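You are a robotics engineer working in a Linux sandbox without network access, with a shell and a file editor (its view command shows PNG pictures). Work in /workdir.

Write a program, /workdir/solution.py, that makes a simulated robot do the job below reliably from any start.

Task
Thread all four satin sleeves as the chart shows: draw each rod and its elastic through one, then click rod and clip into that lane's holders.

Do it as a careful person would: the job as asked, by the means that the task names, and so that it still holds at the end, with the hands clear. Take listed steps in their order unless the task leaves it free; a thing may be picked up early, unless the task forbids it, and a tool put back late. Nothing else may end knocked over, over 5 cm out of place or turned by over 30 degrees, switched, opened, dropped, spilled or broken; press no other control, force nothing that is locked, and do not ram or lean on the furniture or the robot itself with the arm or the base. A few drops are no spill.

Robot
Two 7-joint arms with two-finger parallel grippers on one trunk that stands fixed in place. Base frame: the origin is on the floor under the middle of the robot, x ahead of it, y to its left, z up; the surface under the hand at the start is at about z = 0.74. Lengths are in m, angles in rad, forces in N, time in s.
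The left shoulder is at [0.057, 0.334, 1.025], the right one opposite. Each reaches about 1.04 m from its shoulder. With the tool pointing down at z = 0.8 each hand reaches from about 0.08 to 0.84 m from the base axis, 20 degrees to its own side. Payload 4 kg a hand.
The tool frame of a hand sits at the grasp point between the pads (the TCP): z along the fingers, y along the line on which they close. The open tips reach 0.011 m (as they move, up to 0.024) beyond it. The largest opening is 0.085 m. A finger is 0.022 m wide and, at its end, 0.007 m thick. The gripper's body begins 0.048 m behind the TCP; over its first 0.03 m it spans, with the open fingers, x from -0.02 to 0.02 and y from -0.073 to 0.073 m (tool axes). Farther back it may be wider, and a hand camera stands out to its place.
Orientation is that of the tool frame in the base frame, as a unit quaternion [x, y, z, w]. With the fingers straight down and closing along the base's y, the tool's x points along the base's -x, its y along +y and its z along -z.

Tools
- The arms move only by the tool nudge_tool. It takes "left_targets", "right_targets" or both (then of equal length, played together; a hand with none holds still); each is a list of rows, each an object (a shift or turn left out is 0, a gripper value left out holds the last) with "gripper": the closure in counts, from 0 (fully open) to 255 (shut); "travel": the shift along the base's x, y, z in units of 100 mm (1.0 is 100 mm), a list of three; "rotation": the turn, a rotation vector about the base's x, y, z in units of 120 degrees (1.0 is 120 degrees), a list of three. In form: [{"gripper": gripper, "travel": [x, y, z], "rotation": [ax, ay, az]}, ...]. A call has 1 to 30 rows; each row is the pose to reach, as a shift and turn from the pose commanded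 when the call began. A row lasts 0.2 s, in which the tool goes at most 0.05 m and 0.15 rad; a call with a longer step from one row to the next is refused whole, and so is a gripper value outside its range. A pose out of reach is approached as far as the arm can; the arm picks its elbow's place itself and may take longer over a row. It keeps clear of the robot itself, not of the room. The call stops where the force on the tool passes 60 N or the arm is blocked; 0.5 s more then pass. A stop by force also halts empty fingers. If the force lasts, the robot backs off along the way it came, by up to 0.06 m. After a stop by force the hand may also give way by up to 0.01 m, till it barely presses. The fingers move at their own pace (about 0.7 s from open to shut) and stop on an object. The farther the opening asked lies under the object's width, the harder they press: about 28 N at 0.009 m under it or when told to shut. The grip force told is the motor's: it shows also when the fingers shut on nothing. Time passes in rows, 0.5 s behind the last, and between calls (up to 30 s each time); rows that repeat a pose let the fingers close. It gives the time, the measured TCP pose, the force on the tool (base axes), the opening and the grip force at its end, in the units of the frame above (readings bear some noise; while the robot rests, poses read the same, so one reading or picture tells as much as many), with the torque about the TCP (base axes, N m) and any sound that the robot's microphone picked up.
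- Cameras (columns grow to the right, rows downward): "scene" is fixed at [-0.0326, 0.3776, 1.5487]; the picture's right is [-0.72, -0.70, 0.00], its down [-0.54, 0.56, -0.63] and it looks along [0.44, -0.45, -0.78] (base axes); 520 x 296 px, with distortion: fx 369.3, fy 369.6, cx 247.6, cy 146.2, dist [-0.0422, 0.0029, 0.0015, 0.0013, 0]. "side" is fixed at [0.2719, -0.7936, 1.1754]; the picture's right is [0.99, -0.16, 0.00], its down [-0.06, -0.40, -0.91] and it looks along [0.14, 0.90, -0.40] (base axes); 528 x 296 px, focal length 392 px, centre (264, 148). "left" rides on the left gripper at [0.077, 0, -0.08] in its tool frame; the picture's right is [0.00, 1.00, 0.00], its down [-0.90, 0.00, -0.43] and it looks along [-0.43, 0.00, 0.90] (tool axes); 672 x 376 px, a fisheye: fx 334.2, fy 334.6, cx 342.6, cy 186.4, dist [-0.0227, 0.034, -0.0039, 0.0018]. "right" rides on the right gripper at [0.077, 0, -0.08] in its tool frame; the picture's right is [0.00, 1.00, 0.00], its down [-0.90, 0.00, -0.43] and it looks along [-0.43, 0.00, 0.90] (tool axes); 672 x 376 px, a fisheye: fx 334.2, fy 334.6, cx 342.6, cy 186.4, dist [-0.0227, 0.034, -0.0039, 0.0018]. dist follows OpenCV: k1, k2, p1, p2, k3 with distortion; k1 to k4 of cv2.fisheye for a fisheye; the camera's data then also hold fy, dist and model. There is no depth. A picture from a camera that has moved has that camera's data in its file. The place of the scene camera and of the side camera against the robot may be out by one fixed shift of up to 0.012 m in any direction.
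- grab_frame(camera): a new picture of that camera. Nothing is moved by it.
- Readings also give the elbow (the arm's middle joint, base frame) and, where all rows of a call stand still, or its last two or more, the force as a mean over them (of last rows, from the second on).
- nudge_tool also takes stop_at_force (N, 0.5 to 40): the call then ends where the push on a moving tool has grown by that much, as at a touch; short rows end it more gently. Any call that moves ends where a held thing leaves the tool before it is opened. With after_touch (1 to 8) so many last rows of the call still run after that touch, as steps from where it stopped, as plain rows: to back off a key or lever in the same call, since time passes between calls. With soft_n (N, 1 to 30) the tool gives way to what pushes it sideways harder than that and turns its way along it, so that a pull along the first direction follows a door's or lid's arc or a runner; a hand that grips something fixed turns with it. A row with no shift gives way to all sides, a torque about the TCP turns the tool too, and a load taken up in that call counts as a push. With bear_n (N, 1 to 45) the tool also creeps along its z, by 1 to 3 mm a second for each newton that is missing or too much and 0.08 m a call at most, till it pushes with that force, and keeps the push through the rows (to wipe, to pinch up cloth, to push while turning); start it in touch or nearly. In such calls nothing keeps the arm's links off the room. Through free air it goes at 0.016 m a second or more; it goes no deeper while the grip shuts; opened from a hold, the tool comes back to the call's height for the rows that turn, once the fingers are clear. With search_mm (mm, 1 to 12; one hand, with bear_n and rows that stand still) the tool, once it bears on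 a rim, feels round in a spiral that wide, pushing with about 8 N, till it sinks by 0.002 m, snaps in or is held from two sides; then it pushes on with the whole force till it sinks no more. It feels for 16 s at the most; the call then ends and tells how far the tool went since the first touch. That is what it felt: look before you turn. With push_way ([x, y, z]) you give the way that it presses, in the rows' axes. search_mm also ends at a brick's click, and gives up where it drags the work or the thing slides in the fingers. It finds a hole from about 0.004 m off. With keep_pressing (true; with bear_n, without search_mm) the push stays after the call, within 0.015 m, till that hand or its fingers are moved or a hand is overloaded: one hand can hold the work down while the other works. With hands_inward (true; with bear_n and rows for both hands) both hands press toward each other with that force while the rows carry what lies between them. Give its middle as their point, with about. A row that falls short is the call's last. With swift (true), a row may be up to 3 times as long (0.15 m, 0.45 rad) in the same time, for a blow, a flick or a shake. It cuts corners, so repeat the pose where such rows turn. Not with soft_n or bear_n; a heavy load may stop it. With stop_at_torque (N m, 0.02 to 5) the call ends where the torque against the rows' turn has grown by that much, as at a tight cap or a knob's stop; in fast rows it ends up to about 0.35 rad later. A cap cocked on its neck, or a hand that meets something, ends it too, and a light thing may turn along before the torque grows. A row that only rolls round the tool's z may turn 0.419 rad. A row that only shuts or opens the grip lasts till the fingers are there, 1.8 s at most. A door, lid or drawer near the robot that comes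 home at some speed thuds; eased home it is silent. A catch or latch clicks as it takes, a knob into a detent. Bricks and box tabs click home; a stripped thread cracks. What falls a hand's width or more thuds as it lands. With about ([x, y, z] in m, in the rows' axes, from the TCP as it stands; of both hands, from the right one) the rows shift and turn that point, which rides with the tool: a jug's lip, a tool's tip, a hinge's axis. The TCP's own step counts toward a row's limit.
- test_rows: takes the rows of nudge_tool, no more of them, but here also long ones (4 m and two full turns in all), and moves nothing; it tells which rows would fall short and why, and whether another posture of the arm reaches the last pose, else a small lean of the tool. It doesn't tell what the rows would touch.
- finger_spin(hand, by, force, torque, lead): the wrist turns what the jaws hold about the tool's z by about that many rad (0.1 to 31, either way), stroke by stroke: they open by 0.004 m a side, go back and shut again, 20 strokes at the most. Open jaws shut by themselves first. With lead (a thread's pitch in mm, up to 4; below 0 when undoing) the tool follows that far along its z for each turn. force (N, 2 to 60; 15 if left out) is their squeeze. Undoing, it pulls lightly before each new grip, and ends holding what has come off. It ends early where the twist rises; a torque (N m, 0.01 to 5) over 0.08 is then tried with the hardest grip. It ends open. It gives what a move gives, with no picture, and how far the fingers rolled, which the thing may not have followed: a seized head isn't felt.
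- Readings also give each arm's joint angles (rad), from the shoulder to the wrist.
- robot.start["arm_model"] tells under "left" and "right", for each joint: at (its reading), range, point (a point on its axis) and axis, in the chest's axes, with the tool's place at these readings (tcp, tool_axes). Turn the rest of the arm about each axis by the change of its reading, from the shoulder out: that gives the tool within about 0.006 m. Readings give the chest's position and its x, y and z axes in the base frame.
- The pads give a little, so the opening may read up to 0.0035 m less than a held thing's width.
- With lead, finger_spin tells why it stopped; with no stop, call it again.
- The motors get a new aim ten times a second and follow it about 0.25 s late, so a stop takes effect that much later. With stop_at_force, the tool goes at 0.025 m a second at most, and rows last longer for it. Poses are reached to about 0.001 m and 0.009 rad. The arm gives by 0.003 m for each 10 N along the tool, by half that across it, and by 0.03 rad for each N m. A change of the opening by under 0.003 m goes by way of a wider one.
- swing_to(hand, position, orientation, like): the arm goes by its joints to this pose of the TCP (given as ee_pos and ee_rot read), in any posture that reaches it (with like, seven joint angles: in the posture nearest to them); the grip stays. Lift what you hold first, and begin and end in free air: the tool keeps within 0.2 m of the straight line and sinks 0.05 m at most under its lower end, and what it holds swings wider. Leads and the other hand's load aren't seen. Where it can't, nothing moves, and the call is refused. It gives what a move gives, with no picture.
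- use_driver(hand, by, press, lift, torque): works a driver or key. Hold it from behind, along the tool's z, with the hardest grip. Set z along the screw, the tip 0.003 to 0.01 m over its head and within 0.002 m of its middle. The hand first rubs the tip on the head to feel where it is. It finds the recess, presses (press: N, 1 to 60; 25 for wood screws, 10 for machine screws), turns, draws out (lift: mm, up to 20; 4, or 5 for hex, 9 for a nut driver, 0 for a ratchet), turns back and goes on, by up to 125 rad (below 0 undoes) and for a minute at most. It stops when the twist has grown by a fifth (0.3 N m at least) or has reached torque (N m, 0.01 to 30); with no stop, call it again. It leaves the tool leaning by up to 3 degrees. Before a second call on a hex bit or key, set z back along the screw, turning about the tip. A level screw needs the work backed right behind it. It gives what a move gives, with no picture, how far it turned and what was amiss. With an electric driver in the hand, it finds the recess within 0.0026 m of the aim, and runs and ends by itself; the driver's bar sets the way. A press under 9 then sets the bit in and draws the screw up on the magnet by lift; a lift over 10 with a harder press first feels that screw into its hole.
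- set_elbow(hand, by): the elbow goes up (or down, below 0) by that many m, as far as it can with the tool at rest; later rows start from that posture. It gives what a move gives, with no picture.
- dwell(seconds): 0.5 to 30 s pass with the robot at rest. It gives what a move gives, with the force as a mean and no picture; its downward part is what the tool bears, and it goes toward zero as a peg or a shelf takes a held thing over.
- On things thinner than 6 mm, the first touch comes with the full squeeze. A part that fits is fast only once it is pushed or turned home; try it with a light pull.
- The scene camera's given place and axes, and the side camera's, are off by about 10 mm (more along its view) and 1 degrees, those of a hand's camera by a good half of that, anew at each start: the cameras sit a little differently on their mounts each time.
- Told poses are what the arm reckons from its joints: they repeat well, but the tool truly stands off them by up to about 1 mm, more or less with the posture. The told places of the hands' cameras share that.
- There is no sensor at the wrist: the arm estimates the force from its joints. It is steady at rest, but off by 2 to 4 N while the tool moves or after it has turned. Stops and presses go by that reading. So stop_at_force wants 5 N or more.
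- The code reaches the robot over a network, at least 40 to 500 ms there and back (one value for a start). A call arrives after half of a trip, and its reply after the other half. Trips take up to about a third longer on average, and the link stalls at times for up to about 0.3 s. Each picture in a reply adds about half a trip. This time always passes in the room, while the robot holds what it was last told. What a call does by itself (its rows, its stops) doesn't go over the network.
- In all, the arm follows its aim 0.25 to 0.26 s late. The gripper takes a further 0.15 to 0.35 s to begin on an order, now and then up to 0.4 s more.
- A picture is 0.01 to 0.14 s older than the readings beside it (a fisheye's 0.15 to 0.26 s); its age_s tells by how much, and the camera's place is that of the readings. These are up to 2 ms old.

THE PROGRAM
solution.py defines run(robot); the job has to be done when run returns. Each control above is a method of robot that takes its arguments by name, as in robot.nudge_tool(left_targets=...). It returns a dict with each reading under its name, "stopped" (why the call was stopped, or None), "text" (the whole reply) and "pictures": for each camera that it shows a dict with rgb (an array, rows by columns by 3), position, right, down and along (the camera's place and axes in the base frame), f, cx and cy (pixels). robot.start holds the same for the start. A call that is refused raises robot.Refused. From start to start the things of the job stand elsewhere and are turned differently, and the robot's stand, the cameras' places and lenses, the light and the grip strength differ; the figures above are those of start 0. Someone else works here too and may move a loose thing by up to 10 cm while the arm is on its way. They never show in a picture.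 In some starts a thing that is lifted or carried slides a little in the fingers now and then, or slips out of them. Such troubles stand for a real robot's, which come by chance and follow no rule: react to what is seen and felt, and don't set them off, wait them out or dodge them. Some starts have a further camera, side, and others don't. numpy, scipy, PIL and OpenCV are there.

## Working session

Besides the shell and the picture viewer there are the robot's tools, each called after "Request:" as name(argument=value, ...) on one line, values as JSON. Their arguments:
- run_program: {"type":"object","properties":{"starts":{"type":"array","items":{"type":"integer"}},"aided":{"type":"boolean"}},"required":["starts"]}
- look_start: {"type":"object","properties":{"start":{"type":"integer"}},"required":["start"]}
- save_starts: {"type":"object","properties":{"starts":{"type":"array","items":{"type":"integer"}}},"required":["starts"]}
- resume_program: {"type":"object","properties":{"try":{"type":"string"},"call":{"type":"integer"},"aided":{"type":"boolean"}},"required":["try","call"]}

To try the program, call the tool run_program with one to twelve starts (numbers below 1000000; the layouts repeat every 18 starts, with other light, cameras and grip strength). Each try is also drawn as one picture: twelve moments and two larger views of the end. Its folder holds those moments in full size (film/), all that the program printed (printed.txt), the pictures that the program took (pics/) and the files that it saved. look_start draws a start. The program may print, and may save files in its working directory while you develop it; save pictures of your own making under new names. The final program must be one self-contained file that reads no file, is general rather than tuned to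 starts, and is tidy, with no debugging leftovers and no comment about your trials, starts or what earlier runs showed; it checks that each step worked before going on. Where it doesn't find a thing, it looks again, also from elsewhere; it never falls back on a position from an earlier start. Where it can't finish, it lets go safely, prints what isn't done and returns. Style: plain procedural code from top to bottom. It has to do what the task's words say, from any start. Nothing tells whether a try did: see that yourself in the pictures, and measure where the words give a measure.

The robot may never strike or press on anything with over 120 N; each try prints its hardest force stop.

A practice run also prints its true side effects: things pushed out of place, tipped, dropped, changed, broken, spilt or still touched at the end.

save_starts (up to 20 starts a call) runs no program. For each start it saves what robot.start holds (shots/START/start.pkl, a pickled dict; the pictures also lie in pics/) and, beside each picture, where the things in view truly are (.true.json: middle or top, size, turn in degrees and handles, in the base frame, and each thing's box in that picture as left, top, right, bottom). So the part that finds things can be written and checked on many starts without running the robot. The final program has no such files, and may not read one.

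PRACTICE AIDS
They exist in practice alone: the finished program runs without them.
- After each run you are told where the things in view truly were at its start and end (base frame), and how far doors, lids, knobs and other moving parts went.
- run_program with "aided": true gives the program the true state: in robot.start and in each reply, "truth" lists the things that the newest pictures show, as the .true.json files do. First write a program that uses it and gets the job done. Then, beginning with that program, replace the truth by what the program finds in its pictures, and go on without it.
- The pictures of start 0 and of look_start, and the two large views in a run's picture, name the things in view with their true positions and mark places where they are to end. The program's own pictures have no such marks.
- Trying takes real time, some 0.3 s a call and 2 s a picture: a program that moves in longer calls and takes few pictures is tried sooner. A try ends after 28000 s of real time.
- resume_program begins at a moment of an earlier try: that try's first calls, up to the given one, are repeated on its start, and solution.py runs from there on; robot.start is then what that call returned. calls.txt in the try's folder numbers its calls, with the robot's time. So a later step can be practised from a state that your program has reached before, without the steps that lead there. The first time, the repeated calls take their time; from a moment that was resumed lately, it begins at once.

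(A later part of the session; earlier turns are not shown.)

View /workdir/v/s0_scene.png

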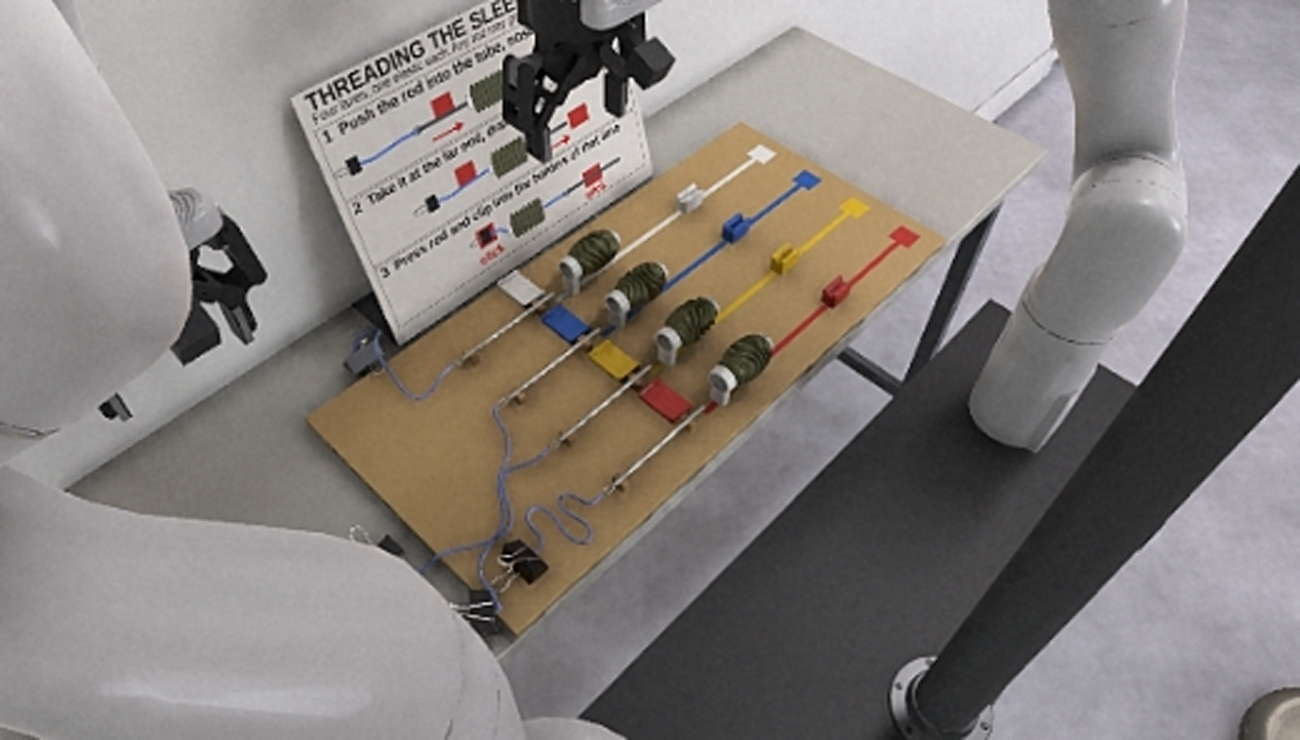

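View /workdir/v/s0_right.png

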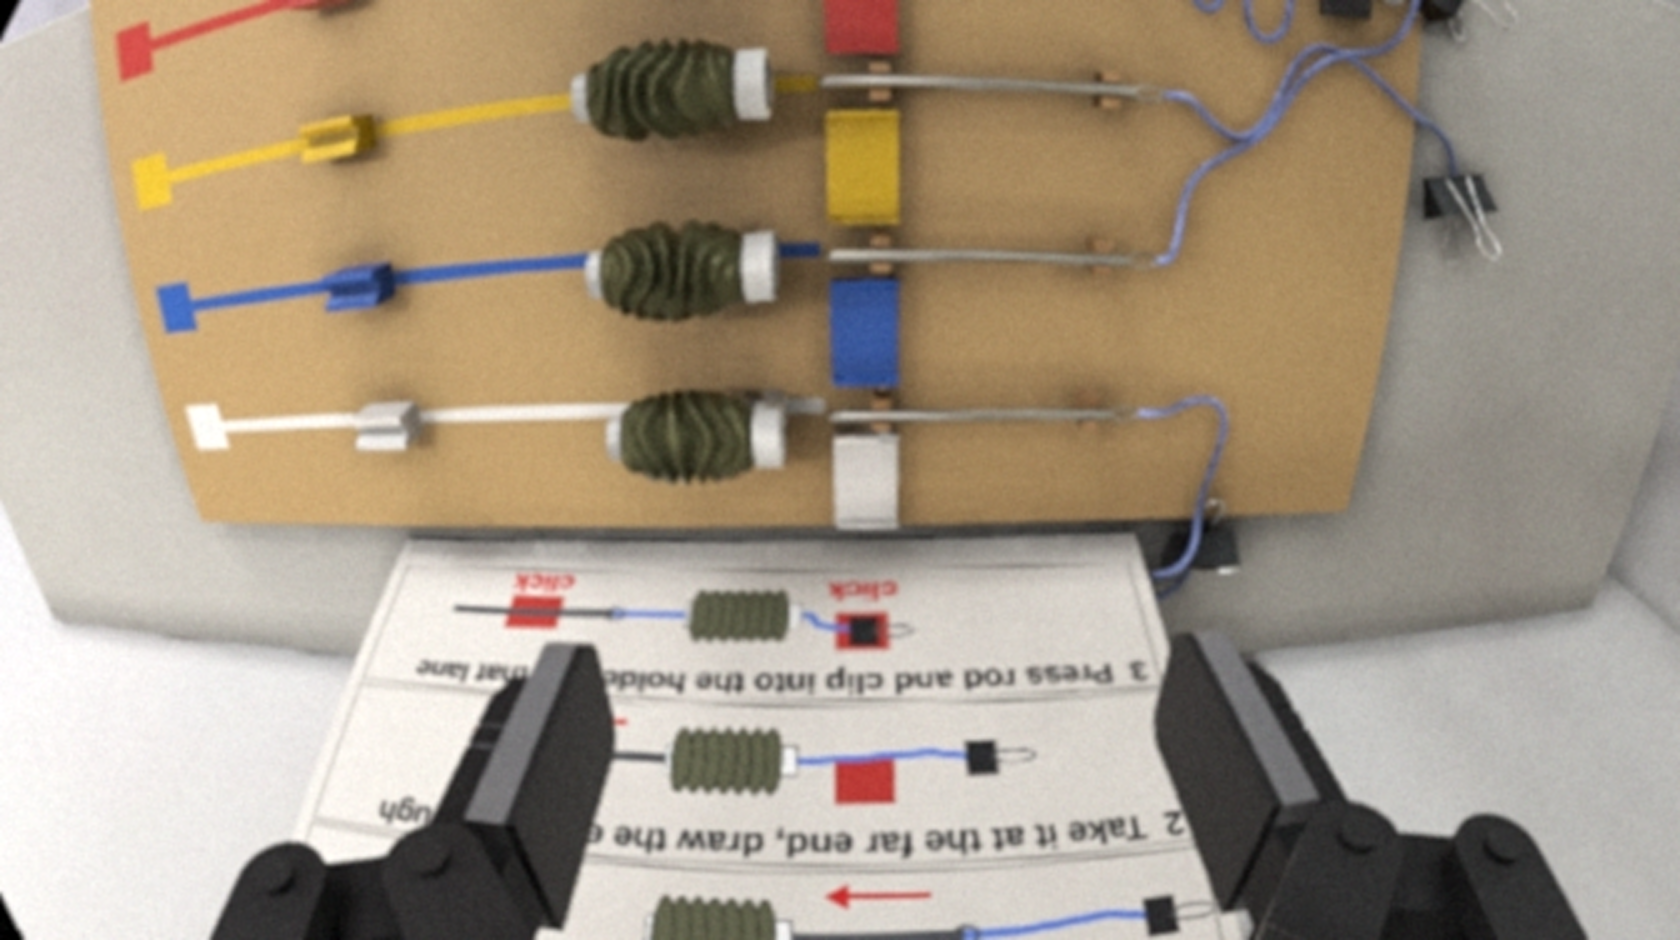

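View /workdir/v/s0_left.png

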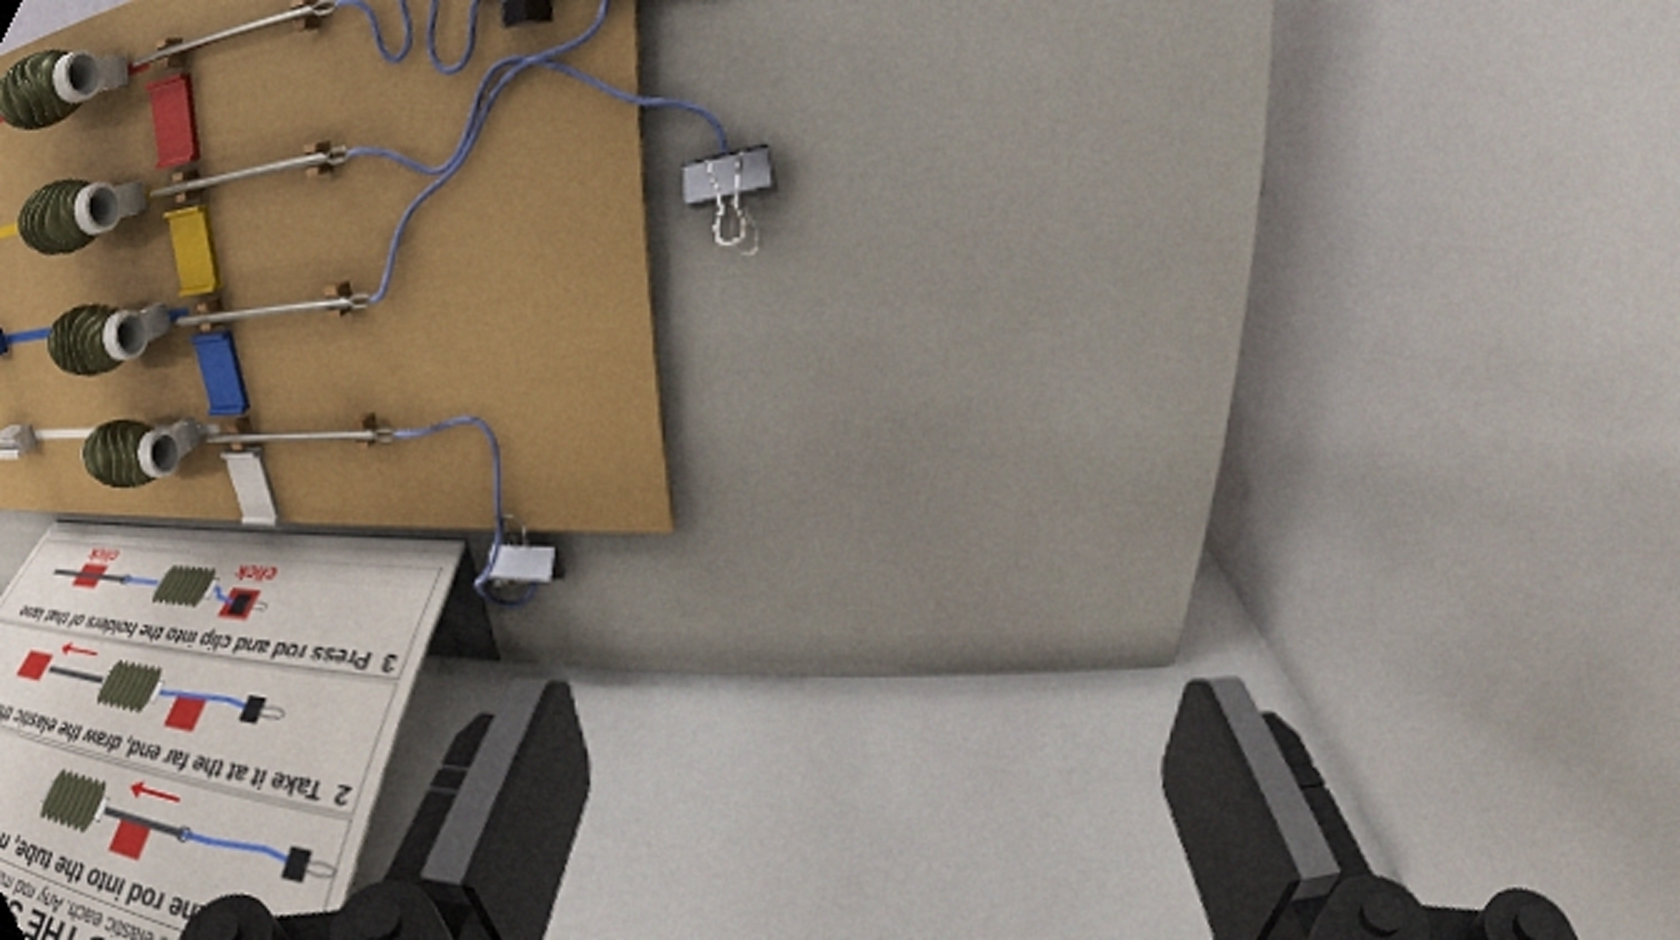

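View /workdir/v/s0_side.png

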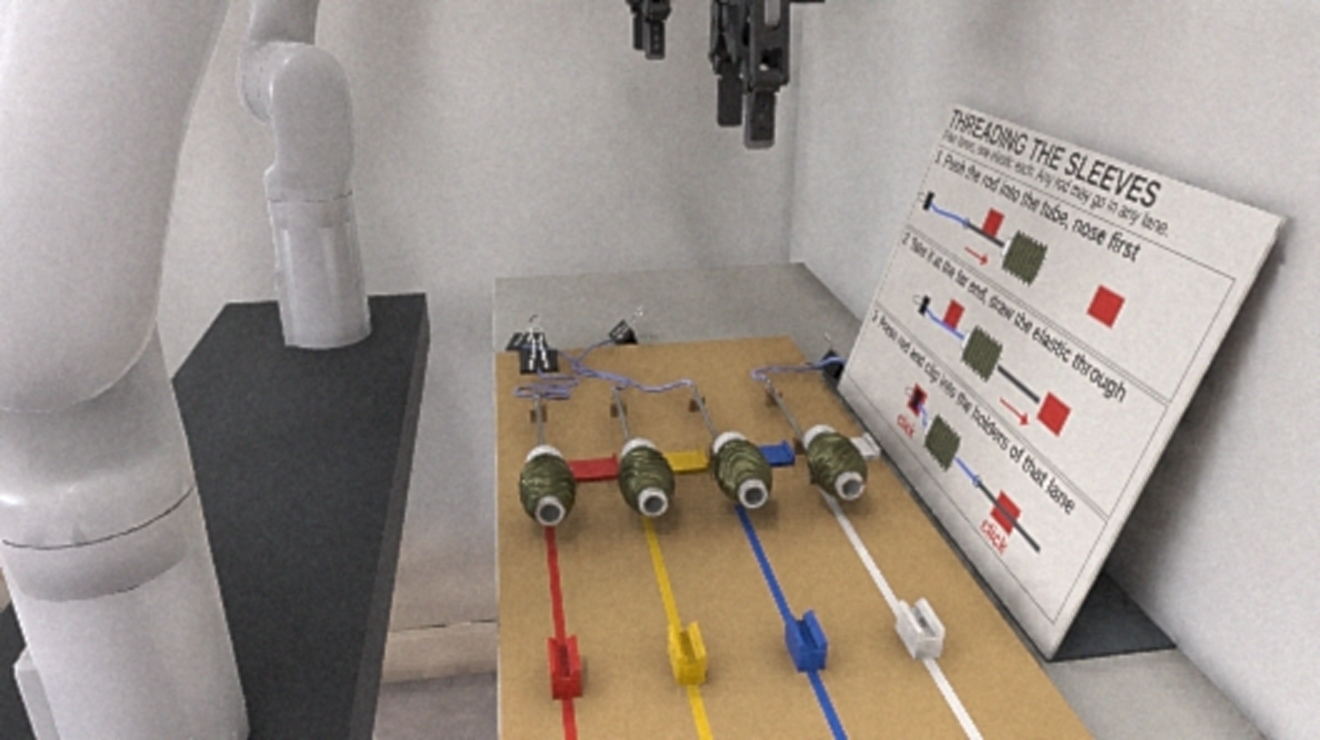

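```bash
cd /workdir; python3 -c "
import cv2,json,numpy as np,pickle
for part in range(2):
  for c in ['scene','right','left']:
    ims=[]
    for s in range(part*9,part*9+9):
        im=cv2.imread(f'shots/{s}/pics/000_{c}.png'); cv2.putText(im,str(s),(5,25),0,0.9,(0,0,255),2); ims.append(cv2.resize(im,(640,360)))
    cv2.imwrite(f'v/m_{c}{part}.png',np.vstack([np.hstack(ims[i*3:i*3+3]) for i in range(3)]))
for s in range(18):
    d=pickle.load(open(f'shots/{s}/start.pkl','rb'))
    print('---',s,d['left_ee_pos'],d['right_ee_pos'],d['chest position'],d['left_ee_rot'],d['right_ee_rot'])
    for t in json.load(open(f'shots/{s}/pics/000_scene.true.json'))['things']:
        if t['name']!='elastic cord': print('  ',t['name'],t['centre'],t['size'],t['yaw'],t['tilt'],t['foot_top_z'])
"
```

```text
--- 0 [0.4407, 0.3179, 1.064] [0.4549, -0.0688, 1.0443] [-0.0, 0.0, 1.0248] [0.0, 1.0, 0.001, 0.001] [-0.001, 1.0, 0.001, 0.001]
   stop clip [0.298, 0.175, 0.771] [0.049, 0.041, 0.039] -90.0 0 [0.752, 0.791]
   jig rod [0.292, -0.011, 0.766] [0.15, 0.006, 0.005] -90.0 0 [0.764, 0.769]
   stop clip [0.412, 0.257, 0.759] [0.049, 0.041, 0.039] -169.0 0 [0.74, 0.779]
   jig rod [0.368, -0.011, 0.766] [0.15, 0.006, 0.005] -90.0 0 [0.764, 0.769]
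   stop clip [0.295, 0.238, 0.765] [0.049, 0.041, 0.039] -129.0 18 [0.737, 0.793]
   jig rod [0.444, -0.009, 0.767] [0.15, 0.006, 0.005] -90.0 1 [0.764, 0.769]
   stop clip [0.605, 0.121, 0.766] [0.049, 0.041, 0.039] -1.0 18 [0.74, 0.792]
   jig rod [0.52, -0.011, 0.766] [0.15, 0.006, 0.005] -90.0 0 [0.764, 0.769]
   threading jig [0.419, -0.146, 0.773] [0.72, 0.335, 0.067] -90.0 0 [0.74, 0.807]
   threading chart [0.647, -0.13, 0.886] [0.42, 0.093, 0.291] -90.0 0 [0.74, 1.031]
--- 1 [0.5088, 0.3955, 1.0504] [0.4487, -0.102, 1.0882] [-0.0, 0.0001, 1.0249] [-0.001, 1.0, 0.0, -0.001] [0.0, 1.0, 0.0, 0.0]
   stop clip [0.399, 0.248, 0.771] [0.049, 0.041, 0.039] -90.0 0 [0.752, 0.791]
   jig rod [0.392, 0.063, 0.766] [0.15, 0.006, 0.005] -90.0 0 [0.764, 0.769]
   stop clip [0.467, 0.311, 0.765] [0.049, 0.041, 0.039] -117.0 17 [0.738, 0.793]
   jig rod [0.468, 0.062, 0.766] [0.15, 0.006, 0.005] -90.0 0 [0.764, 0.769]
   stop clip [0.724, 0.178, 0.759] [0.049, 0.041, 0.039] 166.0 0 [0.74, 0.779]
   jig rod [0.544, 0.062, 0.766] [0.15, 0.006, 0.005] -90.0 0 [0.764, 0.769]
   stop clip [0.613, 0.318, 0.763] [0.049, 0.041, 0.039] -130.0 17 [0.736, 0.791]
   jig rod [0.62, 0.061, 0.766] [0.15, 0.006, 0.005] -90.0 0 [0.764, 0.769]
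   threading jig [0.518, -0.073, 0.773] [0.72, 0.335, 0.067] -90.0 0 [0.74, 0.807]
   threading chart [0.747, -0.08, 0.886] [0.42, 0.093, 0.291] -90.0 0 [0.74, 1.031]
--- 2 [0.4373, 0.1404, 1.0762] [0.5008, -0.211, 1.0076] [0.0001, 0.0001, 1.0249] [0.0, 1.0, -0.001, 0.0] [-0.001, 1.0, 0.0, 0.0]
   stop clip [0.3, 0.092, 0.771] [0.049, 0.041, 0.039] 179.0 0 [0.752, 0.791]
   jig rod [0.244, -0.104, 0.766] [0.15, 0.006, 0.005] -89.0 0 [0.764, 0.769]
   stop clip [0.268, 0.169, 0.759] [0.049, 0.041, 0.039] 4.0 0 [0.74, 0.779]
   jig rod [0.32, -0.103, 0.766] [0.15, 0.006, 0.005] -89.0 0 [0.764, 0.769]
   stop clip [0.541, 0.145, 0.759] [0.049, 0.041, 0.039] 144.0 0 [0.74, 0.779]
   jig rod [0.396, -0.102, 0.766] [0.15, 0.006, 0.005] -89.0 0 [0.764, 0.769]
   stop clip [0.441, 0.164, 0.759] [0.049, 0.041, 0.039] -119.0 0 [0.74, 0.779]
   jig rod [0.472, -0.101, 0.766] [0.15, 0.006, 0.005] -89.0 0 [0.764, 0.769]
   threading chart [0.597, -0.23, 0.886] [0.42, 0.093, 0.291] -90.0 0 [0.74, 1.031]
   threading jig [0.374, -0.238, 0.773] [0.72, 0.335, 0.067] -89.0 0 [0.74, 0.807]
--- 3 [0.474, 0.2662, 1.0171] [0.5174, -0.1644, 1.0047] [-0.0001, -0.0001, 1.0247] [0.0, 1.0, 0.0, 0.0] [-0.001, 1.0, 0.0, 0.0]
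   stop clip [0.342, 0.259, 0.765] [0.049, 0.041, 0.039] -83.0 15 [0.739, 0.79]
   jig rod [0.302, 0.005, 0.766] [0.15, 0.006, 0.005] -90.0 0 [0.764, 0.769]
   stop clip [0.384, 0.191, 0.771] [0.049, 0.041, 0.039] -90.0 0 [0.752, 0.791]
   jig rod [0.378, 0.005, 0.766] [0.15, 0.006, 0.005] -90.0 0 [0.764, 0.769]
   stop clip [0.411, 0.253, 0.765] [0.049, 0.041, 0.039] -179.0 18 [0.74, 0.79]
   jig rod [0.454, 0.005, 0.766] [0.15, 0.006, 0.005] -90.0 0 [0.764, 0.769]
   stop clip [0.498, 0.215, 0.772] [0.049, 0.041, 0.039] -135.0 5 [0.751, 0.794]
   jig rod [0.53, 0.005, 0.766] [0.15, 0.006, 0.005] -90.0 0 [0.764, 0.769]
   threading chart [0.647, -0.13, 0.886] [0.42, 0.093, 0.291] -90.0 0 [0.74, 1.031]
   threading jig [0.43, -0.13, 0.773] [0.72, 0.335, 0.067] -90.0 0 [0.74, 0.807]
--- 4 [0.4994, 0.215, 1.0082] [0.4217, -0.1823, 1.0755] [-0.0001, -0.0001, 1.025] [-0.001, 1.0, 0.0, 0.0] [-0.004, 1.0, -0.001, 0.001]
   stop clip [0.309, 0.146, 0.771] [0.049, 0.041, 0.039] 100.0 0 [0.752, 0.791]
   jig rod [0.293, -0.056, 0.766] [0.15, 0.006, 0.005] -90.0 0 [0.764, 0.769]
   stop clip [0.441, 0.2, 0.759] [0.049, 0.041, 0.039] -95.0 0 [0.74, 0.779]
   jig rod [0.369, -0.057, 0.766] [0.15, 0.006, 0.005] -90.0 0 [0.764, 0.769]
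   stop clip [0.38, 0.196, 0.765] [0.049, 0.041, 0.039] 94.0 14 [0.74, 0.79]
   jig rod [0.445, -0.057, 0.766] [0.15, 0.006, 0.005] -90.0 0 [0.764, 0.769]
   stop clip [0.563, 0.171, 0.771] [0.049, 0.041, 0.039] -41.0 0 [0.752, 0.791]
   jig rod [0.521, -0.058, 0.766] [0.15, 0.006, 0.005] -90.0 0 [0.764, 0.769]
   threading jig [0.419, -0.192, 0.773] [0.72, 0.335, 0.067] -90.0 0 [0.74, 0.807]
   threading chart [0.651, -0.177, 0.886] [0.42, 0.093, 0.291] -90.0 0 [0.74, 1.031]
--- 5 [0.523, 0.1502, 0.993] [0.4953, -0.225, 1.0321] [0.0001, -0.0, 1.0248] [0.0, 1.0, 0.001, 0.0] [0.0, 1.0, -0.001, 0.001]
   stop clip [0.37, 0.176, 0.765] [0.049, 0.041, 0.039] -151.0 20 [0.74, 0.791]
   jig rod [0.32, -0.037, 0.756] [0.15, 0.006, 0.005] -142.0 1 [0.752, 0.759]
   stop clip [0.376, 0.128, 0.771] [0.049, 0.041, 0.039] -101.0 2 [0.751, 0.791]
   jig rod [0.367, -0.091, 0.767] [0.15, 0.006, 0.005] -90.0 1 [0.764, 0.769]
   stop clip [0.29, 0.144, 0.769] [0.049, 0.041, 0.039] 29.0 22 [0.74, 0.798]
   jig rod [0.444, -0.091, 0.766] [0.15, 0.006, 0.005] -90.0 0 [0.764, 0.769]
   stop clip [0.605, 0.123, 0.766] [0.049, 0.041, 0.039] 92.0 24 [0.74, 0.792]
   jig rod [0.52, -0.091, 0.766] [0.15, 0.006, 0.005] -90.0 0 [0.764, 0.769]
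   threading chart [0.647, -0.23, 0.886] [0.42, 0.093, 0.291] -90.0 0 [0.74, 1.031]
   threading jig [0.419, -0.226, 0.773] [0.72, 0.335, 0.067] -90.0 0 [0.74, 0.807]
--- 6 [0.4773, 0.2598, 1.0844] [0.521, -0.1548, 1.0243] [-0.0, 0.0, 1.0251] [0.0, 1.0, 0.001, 0.0] [0.0, 1.0, 0.0, 0.001]
   stop clip [0.362, 0.201, 0.771] [0.049, 0.041, 0.039] -9.0 0 [0.752, 0.791]
   jig rod [0.347, -0.001, 0.766] [0.15, 0.006, 0.005] -90.0 0 [0.764, 0.769]
   stop clip [0.429, 0.184, 0.771] [0.049, 0.041, 0.039] -90.0 0 [0.752, 0.791]
   jig rod [0.423, -0.001, 0.766] [0.15, 0.006, 0.005] -90.0 0 [0.764, 0.769]
   stop clip [0.5, 0.232, 0.771] [0.049, 0.041, 0.039] -78.0 0 [0.752, 0.791]
   jig rod [0.499, -0.001, 0.766] [0.15, 0.006, 0.005] -90.0 0 [0.764, 0.769]
   stop clip [0.666, 0.224, 0.765] [0.049, 0.041, 0.039] -156.0 16 [0.738, 0.792]
   jig rod [0.575, -0.001, 0.766] [0.15, 0.006, 0.005] -90.0 0 [0.764, 0.769]
   threading chart [0.697, -0.13, 0.886] [0.42, 0.093, 0.291] -90.0 0 [0.74, 1.031]
   threading jig [0.474, -0.136, 0.773] [0.72, 0.335, 0.067] -90.0 0 [0.74, 0.807]
--- 7 [0.5005, 0.2117, 0.9843] [0.5126, -0.1795, 1.029] [0.0001, -0.0002, 1.0248] [0.0, 1.0, 0.0, 0.0] [0.0, 1.0, -0.001, 0.0]
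   stop clip [0.241, 0.245, 0.759] [0.049, 0.041, 0.039] -101.0 0 [0.74, 0.779]
   jig rod [0.247, -0.024, 0.766] [0.15, 0.006, 0.005] -91.0 0 [0.764, 0.769]
   stop clip [0.404, 0.207, 0.77] [0.049, 0.041, 0.039] 101.0 27 [0.74, 0.8]
   jig rod [0.323, -0.025, 0.766] [0.15, 0.006, 0.005] -91.0 0 [0.764, 0.769]
   stop clip [0.572, 0.099, 0.764] [0.049, 0.041, 0.039] -150.0 21 [0.735, 0.793]
   jig rod [0.399, -0.026, 0.766] [0.15, 0.006, 0.005] -91.0 0 [0.764, 0.769]
   stop clip [0.51, 0.205, 0.77] [0.049, 0.041, 0.039] 38.0 23 [0.74, 0.8]
   jig rod [0.475, -0.027, 0.766] [0.15, 0.006, 0.005] -91.0 0 [0.764, 0.769]
   threading chart [0.597, -0.18, 0.886] [0.42, 0.093, 0.291] -90.0 0 [0.74, 1.031]
   threading jig [0.373, -0.161, 0.773] [0.72, 0.335, 0.067] -91.0 0 [0.74, 0.807]
--- 8 [0.4897, 0.2359, 1.0219] [0.5175, -0.1645, 1.018] [-0.0, -0.0001, 1.0248] [0.001, 1.0, 0.0, 0.001] [-0.001, 1.0, 0.001, 0.0]
   stop clip [0.408, 0.141, 0.771] [0.049, 0.041, 0.039] -90.0 0 [0.752, 0.791]
   jig rod [0.402, -0.045, 0.766] [0.15, 0.006, 0.005] -90.0 0 [0.764, 0.769]
   stop clip [0.49, 0.161, 0.771] [0.049, 0.041, 0.039] 36.0 0 [0.752, 0.791]
   jig rod [0.478, -0.045, 0.766] [0.15, 0.006, 0.005] -90.0 0 [0.764, 0.769]
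   stop clip [0.567, 0.188, 0.77] [0.049, 0.041, 0.039] 103.0 27 [0.74, 0.8]
   jig rod [0.554, -0.045, 0.766] [0.15, 0.006, 0.005] -90.0 0 [0.764, 0.769]
   stop clip [0.717, 0.16, 0.765] [0.049, 0.041, 0.039] 89.0 20 [0.74, 0.79]
   jig rod [0.63, -0.045, 0.766] [0.15, 0.006, 0.005] -90.0 0 [0.764, 0.769]
   threading jig [0.53, -0.18, 0.773] [0.72, 0.335, 0.067] -90.0 0 [0.74, 0.807]
   threading chart [0.747, -0.18, 0.886] [0.42, 0.093, 0.291] -90.0 0 [0.74, 1.031]
--- 9 [0.4025, 0.2209, 1.0913] [0.5377, -0.0812, 1.0183] [-0.0002, 0.0, 1.0249] [0.001, 1.0, 0.0, 0.0] [0.0, 1.0, 0.0, 0.001]
   stop clip [0.258, 0.19, 0.771] [0.049, 0.041, 0.039] -90.0 0 [0.752, 0.791]
   jig rod [0.252, 0.005, 0.766] [0.15, 0.006, 0.005] -90.0 0 [0.764, 0.769]
   stop clip [0.316, 0.279, 0.759] [0.049, 0.041, 0.039] -93.0 0 [0.74, 0.779]
   jig rod [0.328, 0.005, 0.766] [0.15, 0.006, 0.005] -90.0 0 [0.764, 0.769]
   stop clip [0.512, 0.21, 0.771] [0.049, 0.041, 0.039] -118.0 0 [0.752, 0.791]
   jig rod [0.404, 0.005, 0.766] [0.15, 0.006, 0.005] -90.0 0 [0.764, 0.769]
   stop clip [0.431, 0.267, 0.759] [0.049, 0.041, 0.039] -158.0 0 [0.74, 0.779]
   jig rod [0.48, 0.005, 0.766] [0.15, 0.006, 0.005] -90.0 0 [0.764, 0.769]
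   threading chart [0.597, -0.13, 0.886] [0.42, 0.093, 0.291] -90.0 0 [0.74, 1.031]
   threading jig [0.379, -0.13, 0.773] [0.72, 0.335, 0.067] -90.0 0 [0.74, 0.807]
--- 10 [0.5003, 0.2122, 1.0466] [0.4254, -0.1742, 1.0591] [-0.0001, 0.0001, 1.0248] [0.0, 1.0, 0.0, 0.0] [0.0, 1.0, 0.0, 0.0]
   stop clip [0.629, 0.089, 0.759] [0.049, 0.041, 0.039] 116.0 0 [0.74, 0.779]
   jig rod [0.313, 0.052, 0.754] [0.15, 0.006, 0.005] -177.0 0 [0.752, 0.757]
   stop clip [0.405, 0.174, 0.771] [0.049, 0.041, 0.039] -173.0 0 [0.752, 0.791]
   jig rod [0.378, -0.045, 0.766] [0.15, 0.006, 0.005] -90.0 0 [0.764, 0.769]
   stop clip [0.605, 0.175, 0.768] [0.049, 0.041, 0.039] 12.0 22 [0.74, 0.796]
   jig rod [0.454, -0.045, 0.766] [0.15, 0.006, 0.005] -90.0 0 [0.764, 0.769]
   stop clip [0.338, 0.216, 0.748] [0.049, 0.041, 0.039] -84.0 139 [0.714, 0.782]
   jig rod [0.56, -0.007, 0.754] [0.15, 0.006, 0.005] -56.0 0 [0.752, 0.757]
   threading jig [0.429, -0.18, 0.773] [0.72, 0.335, 0.067] -90.0 0 [0.74, 0.807]
   threading chart [0.647, -0.18, 0.886] [0.42, 0.093, 0.291] -90.0 0 [0.74, 1.031]
--- 11 [0.5017, 0.3764, 1.0321] [0.4422, -0.1258, 1.0385] [0.0001, -0.0001, 1.0248] [0.0, 1.0, 0.0, 0.001] [0.0, 1.0, 0.0, 0.0]
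   stop clip [0.497, 0.264, 0.759] [0.049, 0.041, 0.039] 141.0 0 [0.74, 0.779]
   jig rod [0.352, 0.005, 0.766] [0.15, 0.006, 0.005] -90.0 0 [0.764, 0.769]
   stop clip [0.366, 0.266, 0.759] [0.049, 0.041, 0.039] -114.0 0 [0.74, 0.779]
   jig rod [0.428, 0.005, 0.766] [0.15, 0.006, 0.005] -90.0 0 [0.764, 0.769]
   stop clip [0.661, 0.211, 0.767] [0.049, 0.041, 0.039] 97.0 28 [0.739, 0.795]
   jig rod [0.504, 0.005, 0.766] [0.15, 0.006, 0.005] -90.0 0 [0.764, 0.769]
   stop clip [0.575, 0.196, 0.771] [0.049, 0.041, 0.039] -179.0 0 [0.752, 0.791]
   jig rod [0.58, 0.005, 0.766] [0.15, 0.006, 0.005] -90.0 0 [0.764, 0.769]
   threading jig [0.479, -0.13, 0.773] [0.72, 0.335, 0.067] -90.0 0 [0.74, 0.807]
   threading chart [0.697, -0.13, 0.886] [0.42, 0.093, 0.291] -90.0 0 [0.74, 1.031]
--- 12 [0.5019, 0.2087, 1.0496] [0.4347, -0.1483, 1.0727] [0.0001, 0.0001, 1.0249] [0.0, 1.0, 0.0, 0.0] [0.0, 1.0, 0.0, 0.0]
   stop clip [0.532, 0.221, 0.762] [0.049, 0.041, 0.039] -50.0 8 [0.74, 0.784]
   jig rod [0.464, 0.091, 0.755] [0.15, 0.006, 0.005] 92.0 135 [0.751, 0.758]
   stop clip [0.489, 0.209, 0.759] [0.049, 0.041, 0.039] 4.0 0 [0.74, 0.779]
   jig rod [0.475, -0.041, 0.766] [0.15, 0.006, 0.005] -90.0 0 [0.764, 0.769]
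   stop clip [0.391, 0.167, 0.771] [0.049, 0.041, 0.039] -34.0 0 [0.752, 0.791]
   jig rod [0.551, -0.042, 0.766] [0.15, 0.006, 0.005] -90.0 0 [0.764, 0.769]
   stop clip [0.725, 0.086, 0.761] [0.049, 0.041, 0.039] 102.0 5 [0.74, 0.782]
   jig rod [0.627, -0.042, 0.766] [0.15, 0.006, 0.005] -90.0 0 [0.764, 0.769]
   threading jig [0.525, -0.177, 0.773] [0.72, 0.335, 0.067] -90.0 0 [0.74, 0.807]
   threading chart [0.747, -0.18, 0.886] [0.42, 0.093, 0.291] -90.0 0 [0.74, 1.031]
--- 13 [0.4623, 0.4231, 1.0733] [0.5364, -0.0856, 1.0157] [0.0001, -0.0001, 1.025] [0.0, 1.0, 0.0, 0.001] [-0.001, 1.0, 0.0, 0.0]
   stop clip [0.267, 0.304, 0.761] [0.049, 0.041, 0.039] 25.0 6 [0.739, 0.784]
   jig rod [0.25, 0.046, 0.766] [0.15, 0.006, 0.005] -90.0 0 [0.764, 0.769]
   stop clip [0.332, 0.232, 0.771] [0.049, 0.041, 0.039] -90.0 0 [0.752, 0.791]
   jig rod [0.326, 0.046, 0.766] [0.15, 0.006, 0.005] -90.0 0 [0.764, 0.769]
   stop clip [0.561, 0.21, 0.768] [0.049, 0.041, 0.039] -5.0 17 [0.74, 0.795]
   jig rod [0.402, 0.047, 0.766] [0.15, 0.006, 0.005] -90.0 0 [0.764, 0.769]
   stop clip [0.394, 0.322, 0.759] [0.049, 0.041, 0.039] -10.0 0 [0.74, 0.779]
   jig rod [0.478, 0.047, 0.766] [0.15, 0.006, 0.005] -90.0 0 [0.764, 0.769]
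   threading chart [0.597, -0.08, 0.886] [0.42, 0.093, 0.291] -90.0 0 [0.74, 1.031]
   threading jig [0.378, -0.089, 0.773] [0.72, 0.335, 0.067] -90.0 0 [0.74, 0.807]
--- 14 [0.5064, 0.3419, 1.0818] [0.5279, -0.1266, 0.9986] [-0.0, 0.0002, 1.0247] [0.001, 1.0, -0.001, 0.0] [-0.001, 1.0, -0.001, 0.0]
   stop clip [0.499, 0.269, 0.759] [0.049, 0.041, 0.039] 162.0 0 [0.74, 0.779]
   jig rod [0.435, 0.471, 0.742] [0.15, 0.006, 0.005] 101.0 0 [0.74, 0.745]
   stop clip [0.594, 0.252, 0.765] [0.049, 0.041, 0.039] -92.0 18 [0.739, 0.792]
   jig rod [0.554, 0.413, 0.742] [0.15, 0.006, 0.005] 101.0 0 [0.74, 0.745]
   stop clip [0.368, 0.215, 0.771] [0.049, 0.041, 0.039] -102.0 0 [0.752, 0.791]
   jig rod [0.454, 0.005, 0.766] [0.15, 0.006, 0.005] -90.0 0 [0.764, 0.769]
   stop clip [0.536, 0.191, 0.771] [0.049, 0.041, 0.039] -90.0 0 [0.752, 0.791]
   jig rod [0.53, 0.005, 0.766] [0.15, 0.006, 0.005] -90.0 0 [0.764, 0.769]
   threading chart [0.652, -0.181, 0.886] [0.42, 0.093, 0.291] -90.0 0 [0.74, 1.031]
   threading jig [0.43, -0.13, 0.773] [0.72, 0.335, 0.067] -90.0 0 [0.74, 0.807]
--- 15 [0.4166, 0.1935, 1.0767] [0.4345, -0.1494, 1.0896] [0.0, -0.0001, 1.0249] [0.002, 1.0, 0.0, 0.0] [0.0, 1.0, 0.0, 0.0]
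   stop clip [0.305, 0.157, 0.771] [0.049, 0.041, 0.039] -90.0 0 [0.752, 0.791]
   jig rod [0.299, -0.028, 0.766] [0.15, 0.006, 0.005] -90.0 0 [0.764, 0.769]
   stop clip [0.488, 0.123, 0.773] [0.049, 0.041, 0.039] 113.0 5 [0.752, 0.794]
   jig rod [0.408, 0.071, 0.755] [0.15, 0.006, 0.005] 112.0 135 [0.751, 0.758]
   stop clip [0.411, 0.219, 0.759] [0.049, 0.041, 0.039] 165.0 0 [0.74, 0.779]
   jig rod [0.451, -0.028, 0.766] [0.15, 0.006, 0.005] -90.0 0 [0.764, 0.769]
   stop clip [0.491, 0.24, 0.759] [0.049, 0.041, 0.039] -98.0 0 [0.74, 0.779]
   jig rod [0.527, -0.028, 0.766] [0.15, 0.006, 0.005] -90.0 0 [0.764, 0.769]
   threading jig [0.426, -0.163, 0.773] [0.72, 0.335, 0.067] -90.0 0 [0.74, 0.807]
   threading chart [0.647, -0.18, 0.886] [0.42, 0.093, 0.291] -90.0 0 [0.74, 1.031]
--- 16 [0.5063, 0.1986, 1.0146] [0.5148, -0.1734, 1.0132] [-0.0, -0.0, 1.0249] [-0.001, 1.0, 0.001, 0.0] [-0.001, 1.0, 0.0, 0.0]
   stop clip [0.271, 0.217, 0.764] [0.049, 0.041, 0.039] -130.0 20 [0.735, 0.793]
   jig rod [0.293, -0.036, 0.766] [0.15, 0.006, 0.005] -90.0 0 [0.764, 0.769]
   stop clip [0.531, 0.21, 0.759] [0.049, 0.041, 0.039] 163.0 0 [0.74, 0.779]
   jig rod [0.369, -0.035, 0.766] [0.15, 0.006, 0.005] -90.0 0 [0.764, 0.769]
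   stop clip [0.609, 0.162, 0.762] [0.049, 0.041, 0.039] 68.0 7 [0.74, 0.783]
   jig rod [0.445, -0.035, 0.766] [0.15, 0.006, 0.005] -90.0 0 [0.764, 0.769]
   stop clip [0.366, 0.224, 0.759] [0.049, 0.041, 0.039] -124.0 0 [0.74, 0.779]
   jig rod [0.521, -0.034, 0.766] [0.15, 0.006, 0.005] -90.0 0 [0.764, 0.769]
   threading chart [0.647, -0.18, 0.886] [0.42, 0.093, 0.291] -90.0 0 [0.74, 1.031]
   threading jig [0.421, -0.17, 0.773] [0.72, 0.335, 0.067] -90.0 0 [0.74, 0.807]
--- 17 [0.5022, 0.5152, 1.005] [0.456, -0.0589, 0.9989] [-0.0001, 0.0001, 1.0248] [0.0, 1.0, -0.001, 0.0] [-0.001, 1.0, 0.001, 0.001]
   stop clip [0.268, 0.34, 0.761] [0.049, 0.041, 0.039] 58.0 8 [0.738, 0.785]
   jig rod [0.246, 0.075, 0.766] [0.15, 0.006, 0.005] -90.0 0 [0.764, 0.769]
   stop clip [0.349, 0.288, 0.771] [0.049, 0.041, 0.039] -86.0 0 [0.752, 0.791]
   jig rod [0.322, 0.076, 0.766] [0.15, 0.006, 0.005] -90.0 0 [0.764, 0.769]
   stop clip [0.576, 0.208, 0.759] [0.049, 0.041, 0.039] -112.0 0 [0.74, 0.779]
   jig rod [0.398, 0.076, 0.766] [0.15, 0.006, 0.005] -90.0 0 [0.764, 0.769]
   stop clip [0.467, 0.334, 0.763] [0.049, 0.041, 0.039] -141.0 16 [0.736, 0.79]
   jig rod [0.474, 0.076, 0.766] [0.15, 0.006, 0.005] -90.0 0 [0.764, 0.769]
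   threading chart [0.597, -0.08, 0.886] [0.42, 0.093, 0.291] -90.0 0 [0.74, 1.031]
   threading jig [0.374, -0.059, 0.773] [0.72, 0.335, 0.067] -90.0 0 [0.74, 0.807]
```

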